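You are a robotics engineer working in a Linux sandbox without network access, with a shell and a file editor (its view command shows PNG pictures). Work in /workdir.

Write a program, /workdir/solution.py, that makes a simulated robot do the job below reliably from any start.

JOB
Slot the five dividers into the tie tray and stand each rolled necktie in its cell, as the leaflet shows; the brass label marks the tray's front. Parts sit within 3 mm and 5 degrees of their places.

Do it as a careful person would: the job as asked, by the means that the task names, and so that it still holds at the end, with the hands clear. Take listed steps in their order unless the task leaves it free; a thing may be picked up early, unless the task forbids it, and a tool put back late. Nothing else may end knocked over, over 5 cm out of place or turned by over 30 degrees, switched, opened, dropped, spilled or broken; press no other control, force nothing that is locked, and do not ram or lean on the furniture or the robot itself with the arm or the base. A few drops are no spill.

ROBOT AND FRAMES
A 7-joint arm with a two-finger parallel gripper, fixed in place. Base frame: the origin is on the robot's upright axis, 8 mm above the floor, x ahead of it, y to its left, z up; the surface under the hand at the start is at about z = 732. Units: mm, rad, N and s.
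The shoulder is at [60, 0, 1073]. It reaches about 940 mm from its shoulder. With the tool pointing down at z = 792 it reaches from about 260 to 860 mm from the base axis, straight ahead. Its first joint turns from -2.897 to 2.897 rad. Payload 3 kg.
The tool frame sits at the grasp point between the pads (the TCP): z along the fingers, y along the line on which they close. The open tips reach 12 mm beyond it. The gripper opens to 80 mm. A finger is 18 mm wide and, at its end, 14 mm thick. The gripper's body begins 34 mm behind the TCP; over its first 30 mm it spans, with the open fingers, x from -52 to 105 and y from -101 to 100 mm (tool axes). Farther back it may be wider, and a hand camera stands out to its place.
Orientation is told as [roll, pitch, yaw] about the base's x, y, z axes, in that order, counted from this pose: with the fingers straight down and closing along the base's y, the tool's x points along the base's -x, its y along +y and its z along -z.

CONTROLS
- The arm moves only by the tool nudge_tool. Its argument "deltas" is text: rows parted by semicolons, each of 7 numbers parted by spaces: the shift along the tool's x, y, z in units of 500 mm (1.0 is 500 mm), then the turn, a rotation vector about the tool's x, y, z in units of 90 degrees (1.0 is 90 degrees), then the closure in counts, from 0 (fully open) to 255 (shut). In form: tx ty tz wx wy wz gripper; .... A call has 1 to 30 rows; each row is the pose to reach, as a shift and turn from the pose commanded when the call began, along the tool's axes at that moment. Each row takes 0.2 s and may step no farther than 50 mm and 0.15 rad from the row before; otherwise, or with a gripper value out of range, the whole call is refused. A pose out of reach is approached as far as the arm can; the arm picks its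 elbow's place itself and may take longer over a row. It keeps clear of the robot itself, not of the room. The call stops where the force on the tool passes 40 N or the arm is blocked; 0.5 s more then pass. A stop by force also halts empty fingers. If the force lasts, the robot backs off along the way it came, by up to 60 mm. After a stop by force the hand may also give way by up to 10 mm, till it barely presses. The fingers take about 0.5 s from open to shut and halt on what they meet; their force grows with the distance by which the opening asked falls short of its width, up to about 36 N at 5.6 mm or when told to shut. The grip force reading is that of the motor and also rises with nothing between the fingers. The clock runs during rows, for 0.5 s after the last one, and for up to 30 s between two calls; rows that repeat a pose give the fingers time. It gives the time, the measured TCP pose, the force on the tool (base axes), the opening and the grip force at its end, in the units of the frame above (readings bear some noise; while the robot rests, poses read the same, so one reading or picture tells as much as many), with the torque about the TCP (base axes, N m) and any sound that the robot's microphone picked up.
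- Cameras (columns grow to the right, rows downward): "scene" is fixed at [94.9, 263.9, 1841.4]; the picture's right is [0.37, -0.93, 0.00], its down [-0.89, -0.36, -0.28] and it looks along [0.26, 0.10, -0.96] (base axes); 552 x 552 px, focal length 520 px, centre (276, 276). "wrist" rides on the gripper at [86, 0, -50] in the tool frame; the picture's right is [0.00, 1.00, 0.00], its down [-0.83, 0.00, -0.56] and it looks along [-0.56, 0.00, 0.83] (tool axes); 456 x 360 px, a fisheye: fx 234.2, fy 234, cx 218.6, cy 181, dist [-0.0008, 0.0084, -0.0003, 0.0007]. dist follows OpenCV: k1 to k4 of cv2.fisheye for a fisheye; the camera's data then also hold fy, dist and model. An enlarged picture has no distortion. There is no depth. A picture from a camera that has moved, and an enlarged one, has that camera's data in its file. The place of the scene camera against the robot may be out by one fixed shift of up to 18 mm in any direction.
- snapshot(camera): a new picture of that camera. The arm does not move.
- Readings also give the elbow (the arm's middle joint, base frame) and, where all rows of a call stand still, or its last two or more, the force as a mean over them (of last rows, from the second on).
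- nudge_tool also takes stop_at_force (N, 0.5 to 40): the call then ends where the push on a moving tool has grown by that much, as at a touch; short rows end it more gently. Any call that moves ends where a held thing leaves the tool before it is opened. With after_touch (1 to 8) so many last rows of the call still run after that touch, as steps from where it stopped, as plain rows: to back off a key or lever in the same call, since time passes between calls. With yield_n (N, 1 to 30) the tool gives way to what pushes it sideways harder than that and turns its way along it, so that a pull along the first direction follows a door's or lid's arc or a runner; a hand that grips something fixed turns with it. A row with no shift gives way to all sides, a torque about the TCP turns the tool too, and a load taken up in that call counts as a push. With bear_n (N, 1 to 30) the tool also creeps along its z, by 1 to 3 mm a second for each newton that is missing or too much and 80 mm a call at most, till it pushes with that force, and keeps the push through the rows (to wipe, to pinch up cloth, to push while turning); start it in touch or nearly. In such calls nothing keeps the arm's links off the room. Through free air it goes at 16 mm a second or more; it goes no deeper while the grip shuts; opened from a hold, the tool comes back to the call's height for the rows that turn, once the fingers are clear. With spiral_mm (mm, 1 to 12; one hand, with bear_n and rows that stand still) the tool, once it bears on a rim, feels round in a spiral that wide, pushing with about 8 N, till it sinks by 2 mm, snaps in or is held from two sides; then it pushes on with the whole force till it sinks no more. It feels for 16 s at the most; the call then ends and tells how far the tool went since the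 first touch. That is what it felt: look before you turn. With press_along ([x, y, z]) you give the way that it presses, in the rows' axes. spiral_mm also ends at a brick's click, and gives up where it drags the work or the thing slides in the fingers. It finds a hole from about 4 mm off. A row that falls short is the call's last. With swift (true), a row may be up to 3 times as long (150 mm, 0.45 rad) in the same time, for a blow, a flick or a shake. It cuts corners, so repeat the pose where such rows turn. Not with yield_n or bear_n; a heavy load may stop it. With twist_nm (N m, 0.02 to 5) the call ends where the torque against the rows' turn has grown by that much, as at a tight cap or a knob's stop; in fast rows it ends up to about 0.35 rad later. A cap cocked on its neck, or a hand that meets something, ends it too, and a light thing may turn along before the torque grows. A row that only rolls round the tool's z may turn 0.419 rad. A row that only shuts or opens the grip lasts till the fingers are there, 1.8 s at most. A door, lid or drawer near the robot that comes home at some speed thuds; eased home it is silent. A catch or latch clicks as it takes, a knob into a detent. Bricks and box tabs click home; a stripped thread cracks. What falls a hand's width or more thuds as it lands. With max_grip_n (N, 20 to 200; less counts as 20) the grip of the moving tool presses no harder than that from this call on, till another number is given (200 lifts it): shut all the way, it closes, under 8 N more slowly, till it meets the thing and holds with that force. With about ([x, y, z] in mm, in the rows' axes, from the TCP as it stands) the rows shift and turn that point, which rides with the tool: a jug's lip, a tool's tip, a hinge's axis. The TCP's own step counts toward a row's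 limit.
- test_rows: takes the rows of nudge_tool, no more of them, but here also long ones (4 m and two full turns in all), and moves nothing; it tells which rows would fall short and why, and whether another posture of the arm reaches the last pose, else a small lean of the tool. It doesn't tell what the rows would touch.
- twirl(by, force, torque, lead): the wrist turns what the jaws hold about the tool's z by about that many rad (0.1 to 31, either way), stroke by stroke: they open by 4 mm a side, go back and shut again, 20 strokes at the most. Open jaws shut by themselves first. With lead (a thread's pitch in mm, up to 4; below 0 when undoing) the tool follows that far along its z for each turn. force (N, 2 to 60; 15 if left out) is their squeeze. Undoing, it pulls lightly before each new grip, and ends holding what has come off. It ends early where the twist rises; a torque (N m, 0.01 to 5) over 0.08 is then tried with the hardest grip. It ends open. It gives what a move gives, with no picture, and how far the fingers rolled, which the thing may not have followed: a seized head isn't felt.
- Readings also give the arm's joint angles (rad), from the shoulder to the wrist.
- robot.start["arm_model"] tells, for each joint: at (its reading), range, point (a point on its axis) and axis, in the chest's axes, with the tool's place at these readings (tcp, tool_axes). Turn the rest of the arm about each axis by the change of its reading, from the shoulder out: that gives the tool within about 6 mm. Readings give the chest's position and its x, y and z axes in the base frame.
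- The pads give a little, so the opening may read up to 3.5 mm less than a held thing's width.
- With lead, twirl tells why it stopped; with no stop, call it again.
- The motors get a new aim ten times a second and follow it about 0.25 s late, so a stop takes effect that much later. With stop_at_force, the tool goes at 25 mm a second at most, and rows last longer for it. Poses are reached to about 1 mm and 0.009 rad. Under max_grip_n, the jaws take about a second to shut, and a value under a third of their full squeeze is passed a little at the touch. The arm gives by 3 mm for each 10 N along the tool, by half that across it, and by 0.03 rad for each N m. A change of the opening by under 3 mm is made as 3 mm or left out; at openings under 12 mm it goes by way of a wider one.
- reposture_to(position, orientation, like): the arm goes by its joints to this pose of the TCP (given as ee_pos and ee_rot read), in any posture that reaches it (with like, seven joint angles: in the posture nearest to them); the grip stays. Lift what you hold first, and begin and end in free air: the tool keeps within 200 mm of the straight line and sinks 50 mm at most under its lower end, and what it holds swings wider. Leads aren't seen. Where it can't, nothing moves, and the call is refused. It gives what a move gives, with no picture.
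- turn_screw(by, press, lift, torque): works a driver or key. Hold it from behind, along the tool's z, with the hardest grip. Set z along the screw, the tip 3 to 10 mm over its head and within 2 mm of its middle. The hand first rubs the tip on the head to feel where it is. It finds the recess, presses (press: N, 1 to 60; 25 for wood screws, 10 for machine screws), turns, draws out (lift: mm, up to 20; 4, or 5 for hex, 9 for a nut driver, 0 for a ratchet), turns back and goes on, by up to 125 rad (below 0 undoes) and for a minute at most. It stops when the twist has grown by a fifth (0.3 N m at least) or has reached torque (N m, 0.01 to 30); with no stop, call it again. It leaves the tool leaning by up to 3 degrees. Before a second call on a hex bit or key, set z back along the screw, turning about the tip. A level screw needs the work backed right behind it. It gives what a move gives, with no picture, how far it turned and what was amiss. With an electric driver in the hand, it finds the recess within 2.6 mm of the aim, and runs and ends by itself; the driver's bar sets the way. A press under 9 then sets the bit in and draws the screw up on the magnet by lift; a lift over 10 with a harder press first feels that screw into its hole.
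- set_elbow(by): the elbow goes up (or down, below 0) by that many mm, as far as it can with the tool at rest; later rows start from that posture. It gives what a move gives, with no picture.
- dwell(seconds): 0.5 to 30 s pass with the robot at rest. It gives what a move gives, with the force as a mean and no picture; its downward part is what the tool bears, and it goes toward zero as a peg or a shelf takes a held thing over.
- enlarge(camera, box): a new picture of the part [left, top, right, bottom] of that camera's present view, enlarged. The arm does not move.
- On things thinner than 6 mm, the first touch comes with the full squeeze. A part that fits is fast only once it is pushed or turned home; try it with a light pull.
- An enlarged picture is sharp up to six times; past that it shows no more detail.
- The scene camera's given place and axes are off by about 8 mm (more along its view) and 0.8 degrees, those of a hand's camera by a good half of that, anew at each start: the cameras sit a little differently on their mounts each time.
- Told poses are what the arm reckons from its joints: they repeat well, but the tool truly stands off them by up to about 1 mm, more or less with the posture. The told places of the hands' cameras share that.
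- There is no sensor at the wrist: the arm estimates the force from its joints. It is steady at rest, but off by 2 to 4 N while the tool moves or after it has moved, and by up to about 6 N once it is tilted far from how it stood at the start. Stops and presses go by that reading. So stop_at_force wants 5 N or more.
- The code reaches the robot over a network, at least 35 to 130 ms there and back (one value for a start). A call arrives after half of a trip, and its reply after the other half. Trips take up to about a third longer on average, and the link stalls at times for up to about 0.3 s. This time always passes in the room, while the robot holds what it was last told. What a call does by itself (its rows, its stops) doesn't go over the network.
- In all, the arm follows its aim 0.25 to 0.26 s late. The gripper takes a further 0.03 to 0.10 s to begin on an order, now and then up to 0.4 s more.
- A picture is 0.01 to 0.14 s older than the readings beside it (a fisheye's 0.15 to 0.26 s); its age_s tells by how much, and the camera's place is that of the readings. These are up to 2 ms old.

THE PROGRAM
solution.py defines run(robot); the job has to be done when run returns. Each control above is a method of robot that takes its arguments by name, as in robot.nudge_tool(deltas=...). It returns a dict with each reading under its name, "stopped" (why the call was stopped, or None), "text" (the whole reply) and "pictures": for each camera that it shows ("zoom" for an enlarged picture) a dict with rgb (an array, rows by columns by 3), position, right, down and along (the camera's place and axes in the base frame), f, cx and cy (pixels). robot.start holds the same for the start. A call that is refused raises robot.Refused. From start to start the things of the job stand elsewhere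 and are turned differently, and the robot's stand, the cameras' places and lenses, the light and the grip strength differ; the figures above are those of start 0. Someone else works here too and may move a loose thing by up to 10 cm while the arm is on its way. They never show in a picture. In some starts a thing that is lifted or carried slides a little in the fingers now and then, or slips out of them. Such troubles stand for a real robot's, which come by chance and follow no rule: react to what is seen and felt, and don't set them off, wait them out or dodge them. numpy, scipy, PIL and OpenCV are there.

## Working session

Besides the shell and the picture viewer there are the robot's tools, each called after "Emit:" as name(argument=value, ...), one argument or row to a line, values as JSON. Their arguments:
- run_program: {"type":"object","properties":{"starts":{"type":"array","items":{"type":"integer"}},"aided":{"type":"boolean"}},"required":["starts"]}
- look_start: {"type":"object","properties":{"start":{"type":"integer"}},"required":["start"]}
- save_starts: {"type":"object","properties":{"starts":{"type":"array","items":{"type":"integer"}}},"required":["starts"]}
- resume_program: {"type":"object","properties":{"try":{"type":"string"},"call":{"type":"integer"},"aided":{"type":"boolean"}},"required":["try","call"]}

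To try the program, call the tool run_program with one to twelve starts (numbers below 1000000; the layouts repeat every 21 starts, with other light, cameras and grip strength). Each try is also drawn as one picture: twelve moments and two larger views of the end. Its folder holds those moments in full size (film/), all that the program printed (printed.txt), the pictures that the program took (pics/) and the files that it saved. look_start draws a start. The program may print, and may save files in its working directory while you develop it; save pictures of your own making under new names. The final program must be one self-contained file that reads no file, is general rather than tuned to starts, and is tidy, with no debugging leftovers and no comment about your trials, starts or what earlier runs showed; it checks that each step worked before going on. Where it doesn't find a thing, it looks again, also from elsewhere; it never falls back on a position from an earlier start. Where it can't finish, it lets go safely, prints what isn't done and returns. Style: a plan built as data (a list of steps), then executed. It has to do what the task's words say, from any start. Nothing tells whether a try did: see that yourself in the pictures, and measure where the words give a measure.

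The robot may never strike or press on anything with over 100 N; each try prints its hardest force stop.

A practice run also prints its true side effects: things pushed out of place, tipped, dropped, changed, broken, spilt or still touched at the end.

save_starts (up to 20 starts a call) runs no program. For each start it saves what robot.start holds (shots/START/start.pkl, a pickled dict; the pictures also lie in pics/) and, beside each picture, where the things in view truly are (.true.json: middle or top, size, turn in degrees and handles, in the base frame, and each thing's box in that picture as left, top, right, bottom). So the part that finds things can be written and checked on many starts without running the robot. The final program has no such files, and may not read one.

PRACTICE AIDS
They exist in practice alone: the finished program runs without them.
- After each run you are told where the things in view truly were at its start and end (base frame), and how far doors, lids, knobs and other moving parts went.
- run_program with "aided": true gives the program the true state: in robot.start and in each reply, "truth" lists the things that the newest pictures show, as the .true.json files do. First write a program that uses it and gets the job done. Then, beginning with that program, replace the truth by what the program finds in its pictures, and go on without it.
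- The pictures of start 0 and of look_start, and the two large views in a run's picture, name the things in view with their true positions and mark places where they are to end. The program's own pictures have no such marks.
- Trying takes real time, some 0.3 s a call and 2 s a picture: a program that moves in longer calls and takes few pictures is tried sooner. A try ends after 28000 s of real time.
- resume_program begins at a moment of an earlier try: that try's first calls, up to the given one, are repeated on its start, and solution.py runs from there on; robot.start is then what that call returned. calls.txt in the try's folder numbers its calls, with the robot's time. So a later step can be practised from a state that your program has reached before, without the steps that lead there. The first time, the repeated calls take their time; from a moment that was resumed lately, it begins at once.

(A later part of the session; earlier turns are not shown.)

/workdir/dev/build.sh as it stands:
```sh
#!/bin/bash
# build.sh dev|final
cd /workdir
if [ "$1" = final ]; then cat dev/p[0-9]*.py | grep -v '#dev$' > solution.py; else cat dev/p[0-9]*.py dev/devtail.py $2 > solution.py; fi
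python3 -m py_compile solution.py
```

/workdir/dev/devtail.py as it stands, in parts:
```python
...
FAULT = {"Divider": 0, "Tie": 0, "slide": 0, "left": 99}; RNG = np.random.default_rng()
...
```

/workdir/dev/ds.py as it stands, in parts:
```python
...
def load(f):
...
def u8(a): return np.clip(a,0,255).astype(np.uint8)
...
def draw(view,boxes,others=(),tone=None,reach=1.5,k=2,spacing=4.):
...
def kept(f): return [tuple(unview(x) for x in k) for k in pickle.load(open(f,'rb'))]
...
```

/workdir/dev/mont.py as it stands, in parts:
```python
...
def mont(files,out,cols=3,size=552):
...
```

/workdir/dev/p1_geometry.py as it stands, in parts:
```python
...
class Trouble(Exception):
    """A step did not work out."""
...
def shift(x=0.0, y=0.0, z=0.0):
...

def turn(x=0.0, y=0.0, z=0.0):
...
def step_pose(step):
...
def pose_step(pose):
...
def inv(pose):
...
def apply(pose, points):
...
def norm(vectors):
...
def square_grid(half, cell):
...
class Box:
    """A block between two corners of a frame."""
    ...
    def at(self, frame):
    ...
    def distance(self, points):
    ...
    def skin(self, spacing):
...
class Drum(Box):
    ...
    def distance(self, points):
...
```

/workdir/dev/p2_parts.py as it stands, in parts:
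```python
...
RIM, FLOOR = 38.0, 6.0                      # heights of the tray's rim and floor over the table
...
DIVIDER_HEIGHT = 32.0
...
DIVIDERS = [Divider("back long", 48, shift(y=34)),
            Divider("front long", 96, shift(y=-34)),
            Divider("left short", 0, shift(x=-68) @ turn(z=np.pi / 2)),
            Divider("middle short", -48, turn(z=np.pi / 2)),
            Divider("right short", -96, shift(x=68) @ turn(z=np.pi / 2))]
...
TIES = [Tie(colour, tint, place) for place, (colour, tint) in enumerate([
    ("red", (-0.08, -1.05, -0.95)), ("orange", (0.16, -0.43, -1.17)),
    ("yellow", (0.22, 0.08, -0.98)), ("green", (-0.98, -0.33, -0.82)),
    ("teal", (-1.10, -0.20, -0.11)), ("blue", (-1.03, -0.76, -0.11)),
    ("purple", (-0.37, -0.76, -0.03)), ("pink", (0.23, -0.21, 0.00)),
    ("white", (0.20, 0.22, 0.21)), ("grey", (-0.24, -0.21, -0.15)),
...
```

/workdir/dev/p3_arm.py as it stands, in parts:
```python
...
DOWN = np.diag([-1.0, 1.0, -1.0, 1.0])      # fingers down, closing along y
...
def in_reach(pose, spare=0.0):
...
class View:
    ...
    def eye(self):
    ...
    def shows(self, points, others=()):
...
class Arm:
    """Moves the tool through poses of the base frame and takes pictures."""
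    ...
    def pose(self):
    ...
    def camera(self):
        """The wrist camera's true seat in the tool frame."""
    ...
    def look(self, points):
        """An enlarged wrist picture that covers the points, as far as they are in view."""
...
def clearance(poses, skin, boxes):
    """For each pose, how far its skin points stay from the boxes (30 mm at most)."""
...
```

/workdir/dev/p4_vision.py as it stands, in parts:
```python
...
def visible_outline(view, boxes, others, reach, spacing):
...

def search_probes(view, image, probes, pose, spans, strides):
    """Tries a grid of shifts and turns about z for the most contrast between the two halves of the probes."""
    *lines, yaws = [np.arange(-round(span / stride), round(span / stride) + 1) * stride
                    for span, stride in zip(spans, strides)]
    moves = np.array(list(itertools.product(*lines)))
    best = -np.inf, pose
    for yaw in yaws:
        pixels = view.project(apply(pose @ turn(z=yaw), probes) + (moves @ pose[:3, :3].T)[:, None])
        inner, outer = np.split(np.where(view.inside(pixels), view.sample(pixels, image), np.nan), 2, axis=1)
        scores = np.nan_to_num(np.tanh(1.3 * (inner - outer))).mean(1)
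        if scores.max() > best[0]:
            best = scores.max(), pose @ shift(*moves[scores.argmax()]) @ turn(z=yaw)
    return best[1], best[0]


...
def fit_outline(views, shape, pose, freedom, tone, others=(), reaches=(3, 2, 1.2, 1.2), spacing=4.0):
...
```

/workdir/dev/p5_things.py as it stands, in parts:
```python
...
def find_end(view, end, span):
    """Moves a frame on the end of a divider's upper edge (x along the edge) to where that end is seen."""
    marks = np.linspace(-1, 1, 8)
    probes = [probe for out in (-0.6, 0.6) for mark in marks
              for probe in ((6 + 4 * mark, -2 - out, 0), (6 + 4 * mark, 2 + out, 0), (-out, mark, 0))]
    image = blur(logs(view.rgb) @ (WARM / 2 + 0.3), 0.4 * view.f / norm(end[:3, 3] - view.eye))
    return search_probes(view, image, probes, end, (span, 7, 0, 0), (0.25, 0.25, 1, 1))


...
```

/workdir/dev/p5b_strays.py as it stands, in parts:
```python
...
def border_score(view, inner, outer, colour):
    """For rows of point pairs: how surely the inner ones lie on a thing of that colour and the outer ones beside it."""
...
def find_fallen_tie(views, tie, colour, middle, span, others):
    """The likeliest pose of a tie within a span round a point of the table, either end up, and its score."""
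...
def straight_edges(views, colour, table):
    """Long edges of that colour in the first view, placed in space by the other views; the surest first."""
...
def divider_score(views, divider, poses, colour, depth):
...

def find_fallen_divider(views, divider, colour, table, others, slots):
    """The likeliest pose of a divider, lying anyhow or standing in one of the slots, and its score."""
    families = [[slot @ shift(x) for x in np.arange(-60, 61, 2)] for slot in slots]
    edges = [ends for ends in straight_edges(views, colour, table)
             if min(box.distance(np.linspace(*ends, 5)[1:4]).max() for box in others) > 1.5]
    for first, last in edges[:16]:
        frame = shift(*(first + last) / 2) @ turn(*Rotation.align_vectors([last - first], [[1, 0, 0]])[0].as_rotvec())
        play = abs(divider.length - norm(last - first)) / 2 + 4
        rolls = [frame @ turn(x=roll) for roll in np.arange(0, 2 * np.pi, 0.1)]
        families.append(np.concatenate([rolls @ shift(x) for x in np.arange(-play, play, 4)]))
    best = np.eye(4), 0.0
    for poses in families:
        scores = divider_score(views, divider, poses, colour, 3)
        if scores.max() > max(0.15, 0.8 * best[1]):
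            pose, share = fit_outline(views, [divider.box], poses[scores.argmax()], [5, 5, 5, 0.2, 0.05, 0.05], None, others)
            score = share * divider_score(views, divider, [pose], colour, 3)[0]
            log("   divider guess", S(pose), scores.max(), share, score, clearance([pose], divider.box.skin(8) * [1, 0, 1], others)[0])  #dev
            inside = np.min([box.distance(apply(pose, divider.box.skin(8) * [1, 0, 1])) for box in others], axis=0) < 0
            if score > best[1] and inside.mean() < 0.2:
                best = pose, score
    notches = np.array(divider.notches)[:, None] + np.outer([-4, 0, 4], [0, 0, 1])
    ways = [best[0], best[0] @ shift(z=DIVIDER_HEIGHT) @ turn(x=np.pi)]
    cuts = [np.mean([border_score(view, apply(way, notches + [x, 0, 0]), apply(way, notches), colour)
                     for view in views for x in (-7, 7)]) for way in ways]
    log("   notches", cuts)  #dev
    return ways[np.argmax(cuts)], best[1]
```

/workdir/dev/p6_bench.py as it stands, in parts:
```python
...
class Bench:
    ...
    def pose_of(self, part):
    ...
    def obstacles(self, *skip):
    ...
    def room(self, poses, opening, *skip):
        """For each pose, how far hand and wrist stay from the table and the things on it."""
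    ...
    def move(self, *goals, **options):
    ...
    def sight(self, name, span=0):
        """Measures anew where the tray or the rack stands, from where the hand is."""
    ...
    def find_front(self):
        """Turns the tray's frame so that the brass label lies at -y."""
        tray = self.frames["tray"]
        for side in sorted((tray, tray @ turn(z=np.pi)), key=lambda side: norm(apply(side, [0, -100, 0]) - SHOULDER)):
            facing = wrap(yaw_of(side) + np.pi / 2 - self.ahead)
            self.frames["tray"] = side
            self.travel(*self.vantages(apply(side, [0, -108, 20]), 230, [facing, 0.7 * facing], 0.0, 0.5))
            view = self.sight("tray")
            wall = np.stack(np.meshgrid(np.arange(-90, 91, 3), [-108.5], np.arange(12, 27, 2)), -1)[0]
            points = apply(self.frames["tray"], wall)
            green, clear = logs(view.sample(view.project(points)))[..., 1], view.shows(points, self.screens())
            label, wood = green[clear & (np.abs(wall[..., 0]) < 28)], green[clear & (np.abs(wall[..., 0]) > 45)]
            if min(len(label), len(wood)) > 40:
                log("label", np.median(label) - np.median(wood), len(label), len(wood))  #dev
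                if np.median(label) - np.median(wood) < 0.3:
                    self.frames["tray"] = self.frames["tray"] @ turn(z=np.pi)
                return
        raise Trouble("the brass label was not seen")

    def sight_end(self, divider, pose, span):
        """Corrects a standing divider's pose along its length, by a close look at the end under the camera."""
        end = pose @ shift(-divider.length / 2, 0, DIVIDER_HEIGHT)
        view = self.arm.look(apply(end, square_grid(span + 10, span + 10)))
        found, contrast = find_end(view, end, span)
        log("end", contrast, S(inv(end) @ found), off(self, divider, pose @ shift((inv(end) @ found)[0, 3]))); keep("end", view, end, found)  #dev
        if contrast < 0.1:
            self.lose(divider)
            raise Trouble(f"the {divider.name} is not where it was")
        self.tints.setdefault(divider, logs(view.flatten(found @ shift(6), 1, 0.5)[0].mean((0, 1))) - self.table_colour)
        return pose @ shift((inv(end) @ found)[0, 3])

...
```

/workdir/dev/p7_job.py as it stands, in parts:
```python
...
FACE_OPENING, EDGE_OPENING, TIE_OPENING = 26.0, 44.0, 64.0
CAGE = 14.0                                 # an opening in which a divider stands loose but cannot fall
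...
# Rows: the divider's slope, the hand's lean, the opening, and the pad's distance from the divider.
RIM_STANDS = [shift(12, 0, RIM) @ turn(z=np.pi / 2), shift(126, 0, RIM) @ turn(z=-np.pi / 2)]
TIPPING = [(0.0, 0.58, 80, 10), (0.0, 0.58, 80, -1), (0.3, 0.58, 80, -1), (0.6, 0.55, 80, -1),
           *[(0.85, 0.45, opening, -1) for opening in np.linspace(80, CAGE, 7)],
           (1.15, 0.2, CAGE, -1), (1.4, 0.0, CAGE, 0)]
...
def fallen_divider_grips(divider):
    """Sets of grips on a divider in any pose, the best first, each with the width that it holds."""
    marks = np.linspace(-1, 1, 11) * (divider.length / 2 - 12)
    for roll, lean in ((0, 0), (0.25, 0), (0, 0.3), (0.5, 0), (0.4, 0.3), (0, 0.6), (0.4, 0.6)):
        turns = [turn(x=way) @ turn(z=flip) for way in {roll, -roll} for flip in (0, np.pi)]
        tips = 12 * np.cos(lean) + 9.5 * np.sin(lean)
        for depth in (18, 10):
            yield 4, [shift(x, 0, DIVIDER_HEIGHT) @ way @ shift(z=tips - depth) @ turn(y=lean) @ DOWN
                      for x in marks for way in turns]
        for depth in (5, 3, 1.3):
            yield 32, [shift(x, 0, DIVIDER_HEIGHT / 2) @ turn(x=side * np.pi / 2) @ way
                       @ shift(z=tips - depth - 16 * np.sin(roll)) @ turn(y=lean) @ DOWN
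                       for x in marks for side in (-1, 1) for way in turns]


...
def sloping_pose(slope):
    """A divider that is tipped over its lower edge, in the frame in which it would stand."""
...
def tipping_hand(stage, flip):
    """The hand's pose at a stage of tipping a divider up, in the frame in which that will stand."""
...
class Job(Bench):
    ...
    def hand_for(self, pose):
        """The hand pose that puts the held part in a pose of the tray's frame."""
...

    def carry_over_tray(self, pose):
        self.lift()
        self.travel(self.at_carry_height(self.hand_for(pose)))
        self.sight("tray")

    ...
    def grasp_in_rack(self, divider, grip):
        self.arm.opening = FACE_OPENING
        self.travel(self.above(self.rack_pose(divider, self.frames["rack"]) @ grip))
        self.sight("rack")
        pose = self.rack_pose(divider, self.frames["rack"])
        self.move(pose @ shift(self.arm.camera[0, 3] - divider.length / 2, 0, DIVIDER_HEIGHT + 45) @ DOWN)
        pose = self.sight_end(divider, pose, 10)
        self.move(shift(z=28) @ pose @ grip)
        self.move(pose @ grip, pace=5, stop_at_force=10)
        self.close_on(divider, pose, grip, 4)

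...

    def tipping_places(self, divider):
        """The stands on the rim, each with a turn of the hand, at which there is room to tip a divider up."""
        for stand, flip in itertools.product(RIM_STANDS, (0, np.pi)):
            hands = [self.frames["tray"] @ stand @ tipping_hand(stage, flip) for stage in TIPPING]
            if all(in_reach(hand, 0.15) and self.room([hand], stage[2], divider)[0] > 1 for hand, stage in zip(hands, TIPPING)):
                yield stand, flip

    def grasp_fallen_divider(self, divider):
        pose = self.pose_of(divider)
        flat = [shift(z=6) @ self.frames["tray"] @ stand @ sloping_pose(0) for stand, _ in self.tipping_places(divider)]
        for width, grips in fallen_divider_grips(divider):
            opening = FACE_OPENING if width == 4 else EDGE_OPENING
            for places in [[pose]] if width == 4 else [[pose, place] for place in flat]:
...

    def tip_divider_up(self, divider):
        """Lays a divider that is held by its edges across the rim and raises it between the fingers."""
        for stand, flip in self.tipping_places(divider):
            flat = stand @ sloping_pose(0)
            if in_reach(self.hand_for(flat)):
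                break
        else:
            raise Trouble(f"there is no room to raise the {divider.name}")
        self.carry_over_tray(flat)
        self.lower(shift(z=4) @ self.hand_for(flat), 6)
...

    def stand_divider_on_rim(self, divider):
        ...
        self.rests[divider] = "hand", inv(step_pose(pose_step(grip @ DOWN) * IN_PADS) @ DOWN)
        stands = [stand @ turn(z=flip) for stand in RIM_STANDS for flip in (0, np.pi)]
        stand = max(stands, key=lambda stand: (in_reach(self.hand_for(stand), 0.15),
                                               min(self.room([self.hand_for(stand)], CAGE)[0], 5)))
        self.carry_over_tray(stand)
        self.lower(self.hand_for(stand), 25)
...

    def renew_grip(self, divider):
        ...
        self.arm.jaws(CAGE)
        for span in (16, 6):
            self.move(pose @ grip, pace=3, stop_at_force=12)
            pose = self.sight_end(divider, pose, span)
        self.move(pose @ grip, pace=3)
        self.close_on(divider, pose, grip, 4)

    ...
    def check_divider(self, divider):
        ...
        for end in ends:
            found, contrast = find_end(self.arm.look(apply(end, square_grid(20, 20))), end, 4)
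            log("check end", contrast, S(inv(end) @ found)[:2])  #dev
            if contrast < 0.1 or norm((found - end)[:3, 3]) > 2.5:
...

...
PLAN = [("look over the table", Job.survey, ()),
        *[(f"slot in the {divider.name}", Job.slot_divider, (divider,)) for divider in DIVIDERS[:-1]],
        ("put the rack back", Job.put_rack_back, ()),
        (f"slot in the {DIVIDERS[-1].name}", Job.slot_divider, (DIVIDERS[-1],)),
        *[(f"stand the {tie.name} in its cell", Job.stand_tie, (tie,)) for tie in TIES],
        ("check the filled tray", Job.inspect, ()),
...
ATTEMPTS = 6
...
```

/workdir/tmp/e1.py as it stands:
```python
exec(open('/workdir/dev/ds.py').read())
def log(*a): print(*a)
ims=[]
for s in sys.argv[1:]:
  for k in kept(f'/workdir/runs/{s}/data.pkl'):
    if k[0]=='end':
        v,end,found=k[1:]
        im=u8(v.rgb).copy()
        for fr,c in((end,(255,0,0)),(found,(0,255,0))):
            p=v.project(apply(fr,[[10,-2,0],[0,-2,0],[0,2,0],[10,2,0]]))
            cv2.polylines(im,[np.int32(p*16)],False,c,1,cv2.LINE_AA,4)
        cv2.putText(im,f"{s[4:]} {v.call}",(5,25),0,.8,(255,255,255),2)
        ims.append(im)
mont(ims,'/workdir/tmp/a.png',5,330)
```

View /workdir/tmp/a.png

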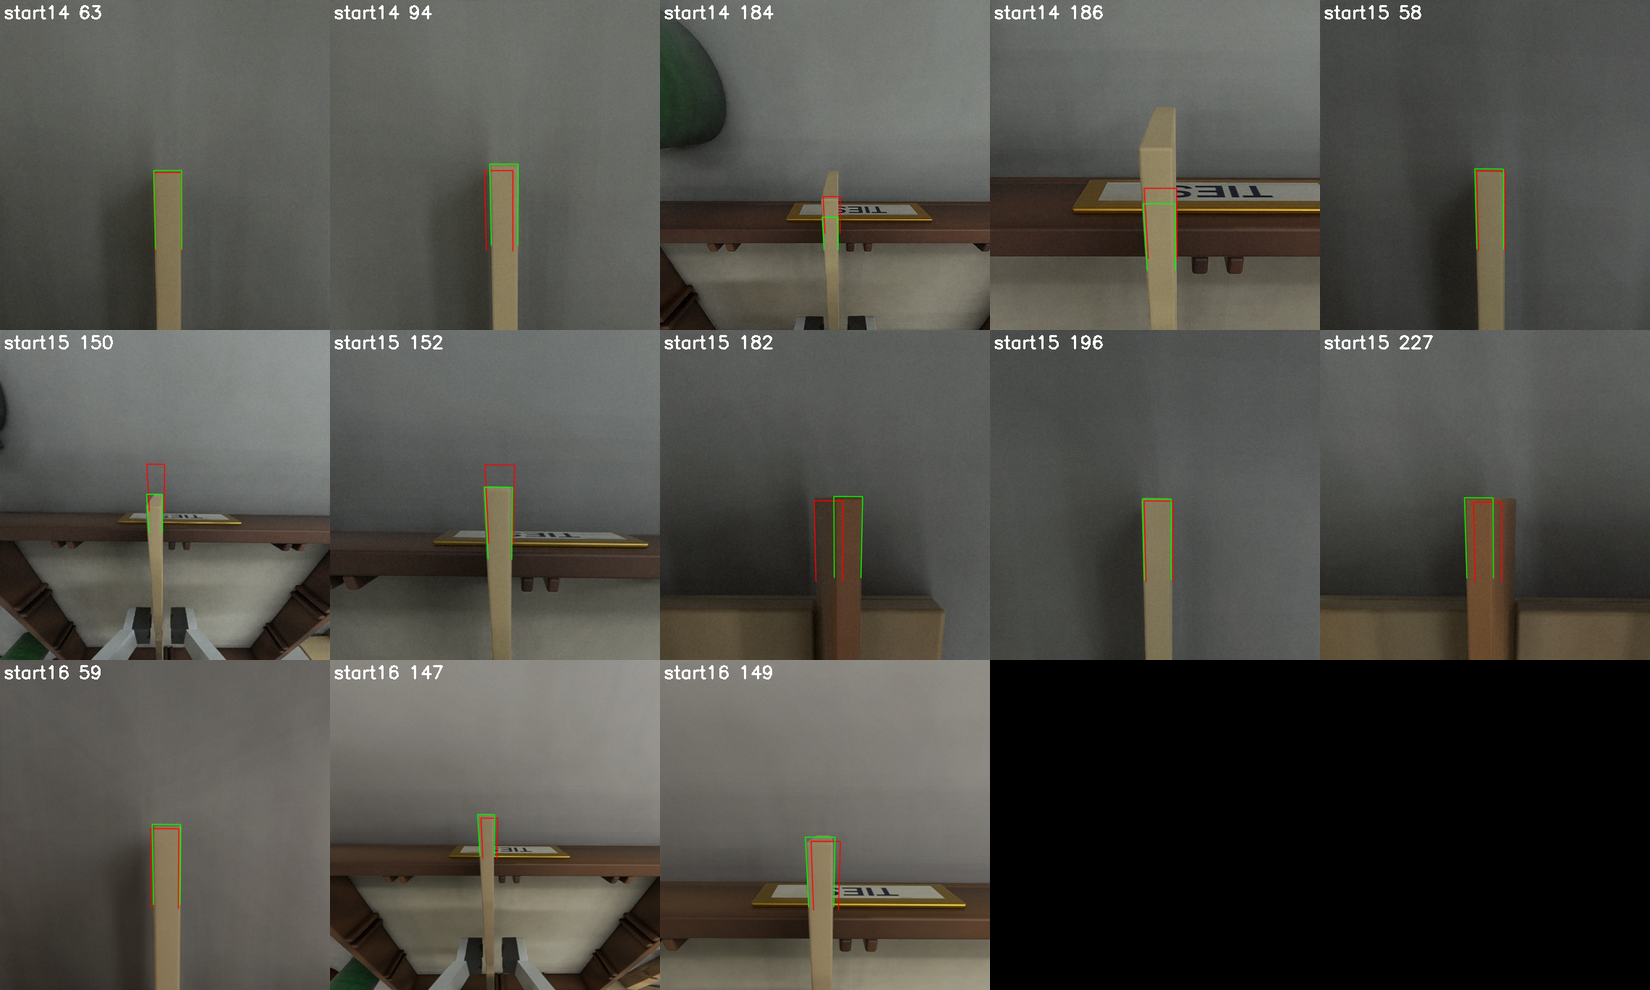

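```bash
cd /workdir && cat >> dev/ds.py <<'E'
def log(*a): print(*a)
def keep(*a): pass
def S(p): return (pose_step(p) * [1, 1, 1, 57.3, 57.3, 57.3]).round(1)
def job_of(f):
    d, arm, rests, tints, seen, points = pickle.load(open(f,'rb'))
    parts = {p.name: p for p in DIVIDERS + TIES}; back = lambda d: {parts[k]: v for k, v in d.items()}
    job = Job.__new__(Job); job.__dict__.update(d, rests=back(rests), tints=back(tints), last_seen=back(seen), grip_views=[], known_table=spatial.Delaunay(points))
    job.arm = Arm.__new__(Arm); job.arm.__dict__.update(arm)
    return job
def P(s): return step_pose(np.array(s,float)/[1,1,1,57.3,57.3,57.3])
E
cat > tmp/e2.py <<'E'
exec(open('/workdir/dev/ds.py').read())
job=job_of(glob.glob('/workdir/runs/019_start13/state*.pkl')[0])
d=DIVIDERS[0]; pose=P([438.9,654.3,782.2,-65.2,-96.2,94.2]); job.rests[d]="loose",pose
print(job.table, S(job.frames['tray']), S(job.frames['rack']), S(inv(job.frames['rack'])@pose)); print(inv(job.frames['rack'])@pose)
print([(S(s),f) for s,f in job.tipping_places(d)])
for stand, flip in itertools.product(RIM_STANDS, (0, np.pi)):
    hands = [job.frames["tray"] @ stand @ tipping_hand(stage, flip) for stage in TIPPING]
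    print([(in_reach(h,.15), round(job.room([h], st[2], d)[0],1)) for h,st in zip(hands,TIPPING)])
for w,g in fallen_divider_grips(d):
    o=FACE_OPENING if w==4 else EDGE_OPENING
    print(w, job.room([pose@x for x in g],o,d).max(), sum(in_reach(pose@x,.15) for x in g))
E
python3 tmp/e2.py; ls runs/019_start13 runs/019_start13/film
```

```text
748.8007812688124 [488.1 437.7 748.8   0.    0.  -50. ] [339.4 728.  748.8   0.   -0.  -62.4] [ 111.4   54.    33.4    6.5  127.5 -111.7]
[[ -0.98   0.18   0.09 111.4 ]
 [ -0.06   0.14  -0.99  54.02]
 [ -0.19  -0.97  -0.12  33.4 ]
 [  0.     0.     0.     1.  ]]
[(array([12.,  0., 38.,  0.,  0., 90.]), 0), (array([12.,  0., 38.,  0.,  0., 90.]), 3.141592653589793), (array([126.,   0.,  38.,   0.,   0., -90.]), 3.141592653589793)]
[(np.True_, np.float64(7.0)), (np.True_, np.float64(12.5)), (np.True_, np.float64(20.0)), (np.True_, np.float64(28.1)), (np.True_, np.float64(30.0)), (np.True_, np.float64(30.0)), (np.True_, np.float64(30.0)), (np.True_, np.float64(25.6)), (np.True_, np.float64(21.0)), (np.True_, np.float64(17.1)), (np.True_, np.float64(14.2)), (np.True_, np.float64(30.0)), (np.True_, np.float64(30.0))]
[(np.True_, np.float64(7.0)), (np.True_, np.float64(12.5)), (np.True_, np.float64(20.0)), (np.True_, np.float64(28.1)), (np.True_, np.float64(30.0)), (np.True_, np.float64(30.0)), (np.True_, np.float64(30.0)), (np.True_, np.float64(25.6)), (np.True_, np.float64(21.0)), (np.True_, np.float64(17.1)), (np.True_, np.float64(14.2)), (np.True_, np.float64(30.0)), (np.True_, np.float64(30.0))]
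[(np.False_, np.float64(14.6)), (np.False_, np.float64(14.6)), (np.False_, np.float64(24.0)), (np.False_, np.float64(30.0)), (np.False_, np.float64(29.0)), (np.False_, np.float64(29.0)), (np.False_, np.float64(29.0)), (np.False_, np.float64(29.0)), (np.False_, np.float64(29.0)), (np.False_, np.float64(25.2)), (np.False_, np.float64(23.9)), (np.False_, np.float64(22.1)), (np.False_, np.float64(20.5))]
[(np.True_, np.float64(14.6)), (np.True_, np.float64(14.6)), (np.True_, np.float64(24.0)), (np.True_, np.float64(30.0)), (np.True_, np.float64(29.0)), (np.True_, np.float64(29.0)), (np.True_, np.float64(29.0)), (np.True_, np.float64(29.0)), (np.True_, np.float64(29.0)), (np.True_, np.float64(25.2)), (np.True_, np.float64(23.9)), (np.True_, np.float64(22.1)), (np.True_, np.float64(20.5))]
4 -64.54082733636801 11
4 -65.53221281255833 11
32 17.050068368291736 10
32 17.311633152909035 10
32 17.583867643117305 10
4 -48.91801825618859 22
4 -47.949257833733554 22
32 13.71680904195614 18
32 14.540628801399311 18
32 15.625505334531043 18
4 -59.21964200321395 14
4 -60.211027479404265 14
32 17.2313086254523 7
32 18.10055295588671 7
32 19.76566768092592 7
4 -36.12035816884497 22
4 -33.2516846786981 22
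32 10.790126884523117 22
32 10.668399750847072 22
32 10.767495351175585 22
4 -37.59357320437732 32
4 -35.469905202001314 32
32 20.381402684584902 17
32 22.322558542938953 17
32 22.979245050418722 17
4 -52.82534457911936 20
4 -53.81673005530968 20
32 17.066453320459342 4
32 17.30552100406256 4
32 18.89005346995661 4
4 -34.31964339958313 32
4 -32.19597539720712 32
32 19.34209854086472 16
32 21.281970560394974 15
32 22.931354526631193 15
runs/019_start13:
calls.txt
data.pkl
film
film.png
log.txt
pics
printed.txt
solution.py
state70.pkl

runs/019_start13/film:
00_0s.png
01_15s.png
02_29s.png
03_46s.png
04_59s.png
05_71s.png
06_83s.png
07_98s.png
08_112s.png
09_126s.png
10_144s.png
11_156s.png
```

```bash
cd /workdir && cat > tmp/e3.py <<'E'
exec(open('/workdir/dev/ds.py').read())
K=[k for k in kept('/workdir/runs/019_start15/data.pkl') if k[0]=='stray']
k=K[2]; ims=[u8(v.rgb) for v in k[8:]]
K=[k for k in kept('/workdir/runs/019_start16/data.pkl') if k[0]=='stray']
ims+=[u8(K[1][9].rgb)]
mont(ims,'/workdir/tmp/a.png',3,520)
E
python3 tmp/e3.py
```

```text
(no output)
```

View /workdir/tmp/a.png

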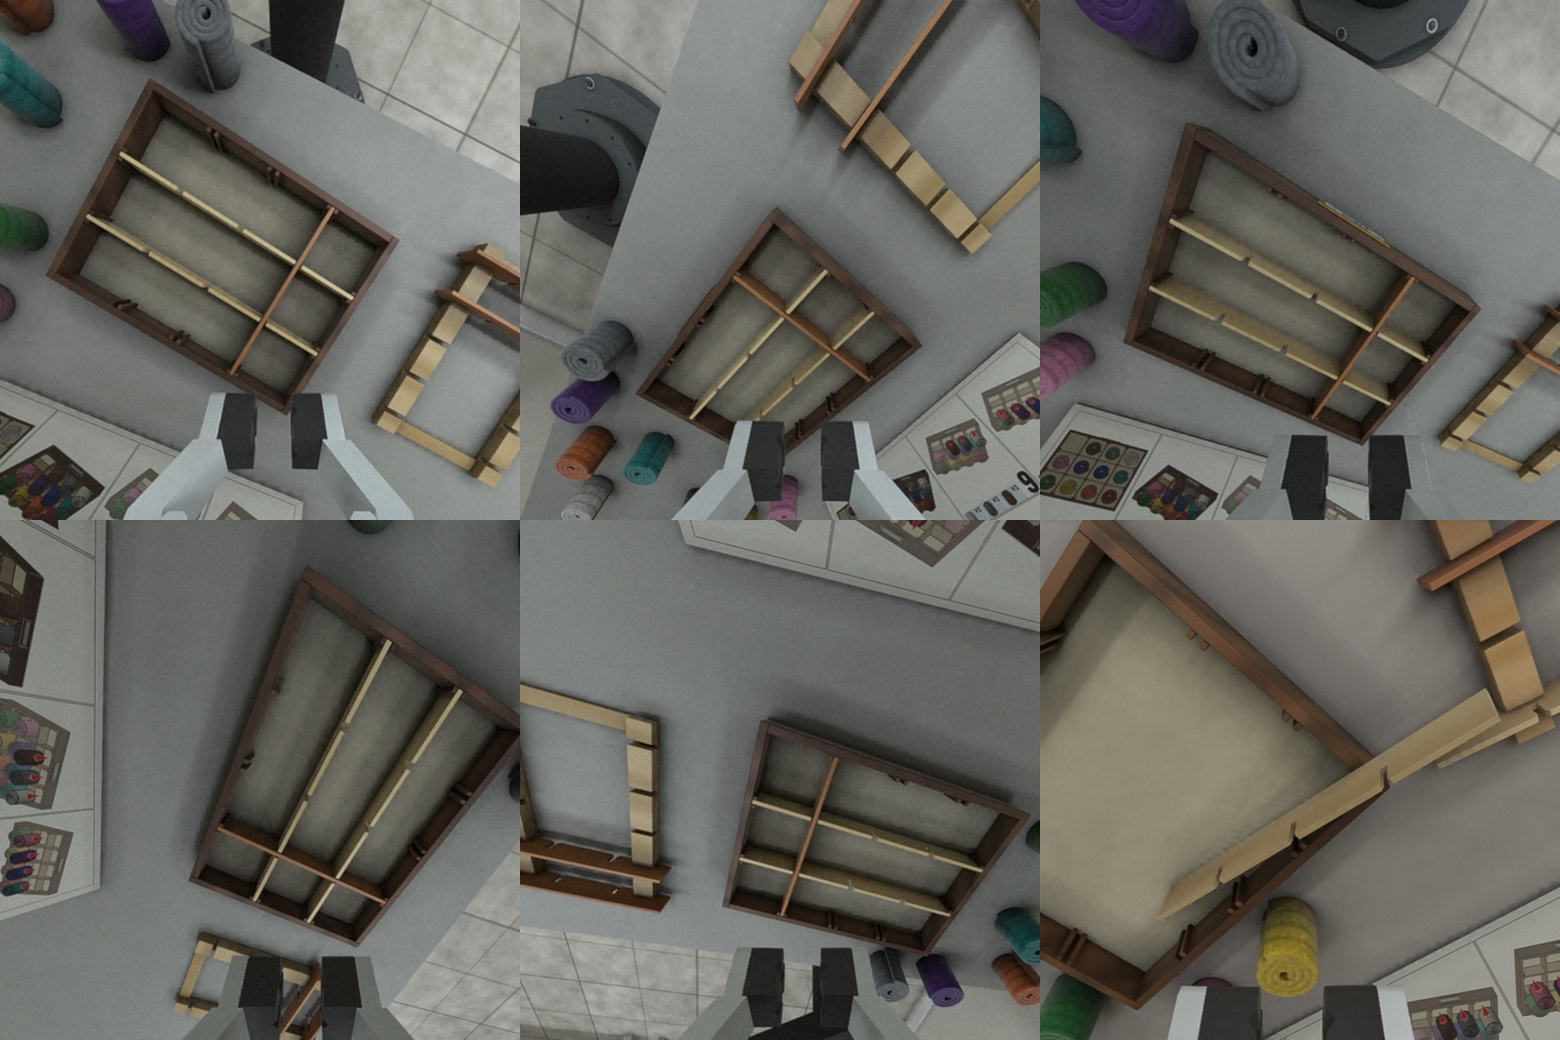

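```bash
cd /workdir && python3 - <<'E'
s=open('dev/p5b_strays.py').read()
a=s.index('def find_fallen_divider')
new='''def outline_score(views, box, colour, others):
    """Like border_score, for as much of a box's outline as the other things leave in sight."""
    total, seen = 0.0, 0
    for view in views:
        points, _, out = visible_outline(view, [box], others, 2, 6.0)
        if len(points):
            total += len(points) * border_score(view, (points - 1.5 * out)[None], (points + 1.5 * out)[None], colour)[0]
            seen += len(points)
    return total / max(seen, 25 * len(views))


def find_fallen_divider(views, divider, colour, table, others, slots):
    """The likeliest pose of a divider, lying anyhow or standing in one of the slots, and its score."""
    guesses = [(1.0, slot) for slot in slots]
    edges = [ends for ends in straight_edges(views, colour, table)
             if min(box.distance(np.linspace(*ends, 5)[1:4]).max() for box in others) > 1.5]
    for first, last in edges[:16]:
        frame = shift(*(first + last) / 2) @ turn(*Rotation.align_vectors([last - first], [[1, 0, 0]])[0].as_rotvec())
        play = abs(divider.length - norm(last - first)) / 2 + 4
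        rolls = [frame @ turn(x=roll) for roll in np.arange(0, 2 * np.pi, 0.1)]
        poses = np.concatenate([rolls @ shift(x, y) for x in np.arange(-play, play, 4) for y in (-2, 2)])
        scores = divider_score(views, divider, poses, colour, 3)
        guesses.append((scores.max(), poses[scores.argmax()]))
    best, core = (np.eye(4), 0.0), divider.box.skin(8) * [1, 0, 1]
    for rough, pose in sorted(guesses, key=lambda guess: -guess[0])[:8]:
        pose, share = fit_outline(views, [divider.box], pose, [5, 5, 5, 0.2, 0.05, 0.05], None, others)
        score = outline_score(views, divider.box.at(pose), colour, others)
        buried = np.min([box.distance(apply(pose, core)) for box in others], axis=0) < 0
        log("   divider guess", S(pose), rough, share, score, buried.mean())  #dev
        if score > best[1] and buried.mean() < 0.2:
            best = pose, score
'''
b=s.index('    notches = np.array(divider.notches)')
s=s[:a]+new+s[b:]
open('dev/p5b_strays.py','w').write(s)
E
cat > tmp/stray.py <<'E'
exec(open('/workdir/dev/ds.py').read())
V='-v' in sys.argv
def log(*a):
    if V: print(*[round(float(x),2) if isinstance(x,(float,np.floating)) else x for x in a])
def one(k):
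    name,colour,middle,span,others,frames,truth=k[1:8]; views=k[8:]
    part=[p for p in DIVIDERS+TIES if p.name==name][0]
    others=[globals()[t](-h,h,p) for t,h,p in others]
    t0=time.time()
    if part in TIES: pose,score=find_fallen_tie(views,part,colour,middle,span,others)
    else: pose,score=find_fallen_divider(views,part,colour,middle[2],others,[frames['rack']@part.in_rack,frames['tray']@part.in_tray])
    mid=(pose@part.box.pose)[:3,3]
    T=[t for t in truth or [] if ('necktie' if part in TIES else name.split()[1]+' divider') in t['name']]
    t=min(T,key=lambda t:norm(mid-t['centre'])) if T else None
    return f"{name} span {span:.0f} score {score:.2f} {S(pose)} tilt {np.degrees(np.arccos(pose[2,2])):.0f} err {None if t is None else (mid-t['centre']).round(1)} {t and t.get('tilt')} {time.time()-t0:.1f}s",pose,part,others,views
if __name__=='__main__':
  ims=[]
  for f in [a for a in sys.argv[1:] if a[0]!='-']:
    f,*sel=f.split(':')
    for i,k in enumerate([k for k in kept(f'/workdir/runs/{f}/data.pkl') if k[0]=='stray']):
        if sel and str(i) not in sel: continue
        if len(k)<10: print(f,i,'few views'); continue
        txt,pose,part,others,views=one(k); print(f,i,views[0].call,txt)
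        ims+=[draw(v,[part.box.at(pose)],others,k=1) for v in views]
  if '-d' in sys.argv: mont(ims,'/workdir/tmp/a.png',5,380)
E
python3 tmp/stray.py 019_start13 019_start14 019_start15 019_start16
```

```text
019_start13 0 94 back long divider span 200 score 0.81 [440.  653.6 779.1 -60.4 -86.5  99.7] tilt 88 err [ 0.3  0.5 -0.3] 89 6.8s
019_start13 1 109 back long divider span 128 score 0.82 [439.5 654.  779.6 -62.  -89.9  97.9] tilt 91 err [-0.1  0.7 -0.6] 89 4.8s
019_start14 0 128 front long divider span 200 score 0.64 [362.6 608.2 743.2  -6.1   2.1 137.7] tilt 5 err [-0.5  0.1 -0.9] 5 5.2s
019_start14 1 143 front long divider span 128 score 0.71 [362.5 608.3 743.2  -1.7  -4.7 -42.1] tilt 5 err [-0.5  0.2 -0.8] 5 3.8s
019_start15 0 96 back long divider span 200 score 0.70 [342.2 557.5 754.7  -8.    3.4 128.7] tilt 7 err [-0.1 -0.   0.6] 7 5.5s
019_start15 1 112 back long divider span 128 score 0.76 [341.6 558.3 754.4  -7.9   3.5 128.7] tilt 7 err [-0.6  0.7  0.3] 7 3.8s
019_start15 2 265 left short divider span 200 score 0.53 [ 270.7  587.3  770.3 -169.6  -60.     0. ] tilt 180 err [-0.3  0.3  0.3] 0 3.5s
019_start15 3 281 left short divider span 200 score 0.47 [270.8 587.2 738.5  -0.2  -0.1  38.9] tilt 0 err [-0.3  0.3  0.5] 0 3.5s
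019_start15 4 297 left short divider span 200 score 0.40 [ 270.8  587.1  770.  -168.7  -59.7    0.4] tilt 179 err [-0.4  0.4 -0. ] 0 2.3s
019_start15 5 312 left short divider span 200 score 0.40 [269.7 588.1 771.4 168.9  60.3   1.2] tilt 179 err [-1.   1.   1.4] 0 1.6s
019_start15 6 330 left short divider span 200 score 0.19 [ 273.7  582.8  770.9 -162.   -56.3    3.2] tilt 171 err [ 1.4 -2.2  1.1] 0 2.3s
019_start15 7 348 left short divider span 200 score 0.18 [270.7 587.3 738.5   8.4   3.7  39.4] tilt 9 err [ 1.4 -1.5  0.3] 0 2.0s
019_start15 8 365 left short divider span 200 score 0.13 [ 80.7 457.2 735.  119.8 -48.  -25.5] tilt 127 err [-199.4 -138.8  -28.6] 0 1.4s
019_start15 9 384 left short divider span 200 score 0.02 [270.4 587.7 737.9  -0.2   0.   39. ] tilt 0 err [-0.6  0.7 -0.1] 0 0.5s
019_start15 10 400 left short divider span 200 score 0.04 [270.4 587.7 738.1  -0.2  -0.1  39.1] tilt 0 err [-0.7  0.8  0.1] 0 0.5s
019_start16 0 93 back long divider span 200 score 0.57 [ 724.3  -90.2  778.2   12.1    6.5 -136.4] tilt 11 err [0.4 1.5 1. ] 10 4.6s
019_start16 1 108 back long divider span 128 score 0.62 [724.5 -90.1 777.8   5.3  -9.7  43. ] tilt 11 err [0.6 1.6 0.5] 10 3.3s
```

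```bash
cd /workdir && cat > tmp/ed.py <<'E'
import sys
def ed(f, *pairs):
    f='/workdir/dev/'+f; s=open(f).read()
    for a,b in zip(pairs[::2],pairs[1::2]):
        assert s.count(a)==1,(s.count(a),a)
        s=s.replace(a,b)
    open(f,'w').write(s)
E
cp tmp/ed.py dev/ed.py; python3 - <<'E'
import sys; sys.path.insert(0,'/workdir/dev')
from ed import ed
ed('p5b_strays.py','''    cuts = [np.mean([border_score(view, apply(way, notches + [x, 0, 0]), apply(way, notches), colour)
                     for view in views for x in (-7, 7)]) for way in ways]
''','''    cuts = [np.mean([border_score(view, apply(way, notches + [x, 0, 0]), apply(way, notches), colour)
                     * view.shows(apply(way, divider.notches), others) for view in views for x in (-7, 7)])
            + 0.05 * way[2, 2] for way in ways]
''')
ed('p4_vision.py','''def search_probes(view, image, probes, pose, spans, strides):
    """Tries a grid of shifts and turns about z for the most contrast between the two halves of the probes."""
''','''def search_probes(view, image, probes, pose, spans, strides, groups=1):
    """Tries a grid of shifts and turns about z for the most contrast between the two halves of the probes.

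    Where the probes are dealt out to several groups, the weakest group counts.
    """
''','''np.tanh(1.3 * (inner - outer))).mean(1)''','''np.tanh(1.3 * (inner - outer))).reshape(len(moves), -1, groups).mean(1).min(1)''')
ed('p5_things.py','''    marks = np.linspace(-1, 1, 8)
    probes = [probe for out in (-0.6, 0.6) for mark in marks
              for probe in ((6 + 4 * mark, -2 - out, 0), (6 + 4 * mark, 2 + out, 0), (-out, mark, 0))]
''','''    probes = [probe for out in (-0.6, 0.6) for mark in np.linspace(-1, 1, 8) for side in (-1, 1)
              for probe in ((6 + 4 * mark, side * (2 + out), 0), (-out, mark, 0), (-out, mark, 0), (-out, mark, 0))]
''','''(span, 7, 0, 0), (0.25, 0.25, 1, 1))''','''(span, 7, 0, 0), (0.25, 0.25, 1, 1), 2)''')
ed('p7_job.py','''RIM_STANDS = [shift(12, 0, RIM) @ turn(z=np.pi / 2), shift(126, 0, RIM) @ turn(z=-np.pi / 2)]''',
'''RIM_STANDS = [turn(z=flip) @ shift(x, 0, RIM) @ turn(z=np.pi / 2) for x in (12, -56, -126, 80) for flip in (0, np.pi)]''',
'''@ turn(x=side * np.pi / 2) @ way
                       @ shift(z=tips - depth - 16 * np.sin(roll)) @ turn(y=lean) @ DOWN
                       for x in marks for side in (-1, 1) for way in turns]''','''@ turn(x=-np.pi / 2) @ way
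                       @ shift(z=tips - depth - 16 * np.sin(roll)) @ turn(y=lean) @ DOWN for x in marks for way in turns]''',
'''    def tipping_places(self, divider):
        """The stands on the rim, each with a turn of the hand, at which there is room to tip a divider up."""
        for stand, flip in itertools.product(RIM_STANDS, (0, np.pi)):
''','''    def free_stands(self, divider):
        """The stands on the rim at which a divider's ends touch nothing."""
        skin = Box((-divider.length / 2, -DIVIDER_HEIGHT, 0), (divider.length / 2, 2, DIVIDER_HEIGHT)).skin(10)
        rooms = clearance(self.frames["tray"] @ np.array(RIM_STANDS), skin, self.obstacles("tray", "rack", *DIVIDERS))
        return [stand for stand, room in zip(RIM_STANDS, rooms) if room >= min(rooms.max(), 12)]

    def tipping_places(self, divider):
        """The stands on the rim, each with a turn of the hand, at which there is room to tip a divider up."""
        for stand, flip in itertools.product(self.free_stands(divider), (0, np.pi)):
''','''        pose = self.pose_of(divider)
        flat = [''','''        pose = self.pose_of(divider)
        pose = pose @ turn(z=np.pi * (pose[2, 1] < 0))
        flat = [''','''        for stand, flip in self.tipping_places(divider):
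            flat = stand @ sloping_pose(0)
            if in_reach(self.hand_for(flat)):
                break
        else:
            raise Trouble(f"there is no room to raise the {divider.name}")
''','''        places = [(stand, flip, stand @ sloping_pose(0)) for stand, flip in self.tipping_places(divider)]
        if not places:
            raise Trouble(f"there is no room to raise the {divider.name}")
        stand, flip, flat = max(places, key=lambda place: self.ease(place[2], EDGE_OPENING))
''','''        stands = [stand @ turn(z=flip) for stand in RIM_STANDS for flip in (0, np.pi)]
        stand = max(stands, key=lambda stand: (in_reach(self.hand_for(stand), 0.15),
                                               min(self.room([self.hand_for(stand)], CAGE)[0], 5)))
''','''        stands = [stand @ turn(z=flip) for stand in self.free_stands(divider) for flip in (0, np.pi)]
        stand = max(stands, key=lambda stand: self.ease(stand, CAGE))
''','''    def carry_over_tray(self, pose):''','''    def ease(self, pose, opening):
        """Rates how well the hand can put its part in a pose of the tray's frame."""
        return in_reach(self.hand_for(pose), 0.15), min(self.room([self.hand_for(pose)], opening)[0], 5)

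    def carry_over_tray(self, pose):''','''        self.move(pose @ shift(self.arm.camera[0, 3] - divider.length / 2, 0, DIVIDER_HEIGHT + 45) @ DOWN)
        pose = self.sight_end(divider, pose, 10)
''','''        pose = self.sight_end(divider, pose, 10, 45)
''','''        for span in (16, 6):
            self.move(pose @ grip, pace=3, stop_at_force=12)
            pose = self.sight_end(divider, pose, span)
''','''        for span in (16, 8, 4):
            pose = self.sight_end(divider, pose, span, -8, pace=3, stop_at_force=12)
''','''S(inv(end) @ found)[:2])  #dev''','''S(inv(end) @ found)[:2]); keep("end", view, end, found)  #dev''',
'''        view = self.sight("tray")
        ends''','''        self.sight("tray")
        ends''','''            found, contrast = find_end(self.arm.look(apply(end, square_grid(20, 20))), end, 4)
''','''            view = self.arm.look(apply(end, square_grid(20, 20)))
            found, contrast = find_end(view, end, 4)
''')
ed('p6_bench.py','''    def sight_end(self, divider, pose, span):
        """Corrects a standing divider's pose along its length, by a close look at the end under the camera."""
        end = pose @ shift(-divider.length / 2, 0, DIVIDER_HEIGHT)
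''','''    def sight_end(self, divider, pose, span, height, **options):
        """Corrects a standing divider's pose along its length, by a look from straight above its end."""
        end = pose @ shift(-divider.length / 2, 0, DIVIDER_HEIGHT)
        self.move(end @ shift(self.arm.camera[0, 3], 0, height) @ DOWN, **options)
''')
E
cat > dev/cfg.py <<'E'
FAULT.update(Divider=0.7, left=3); PLAN = PLAN[:7]; ATTEMPTS = 3
E
dev/build.sh dev dev/cfg.py
```

```text
(no output)
```

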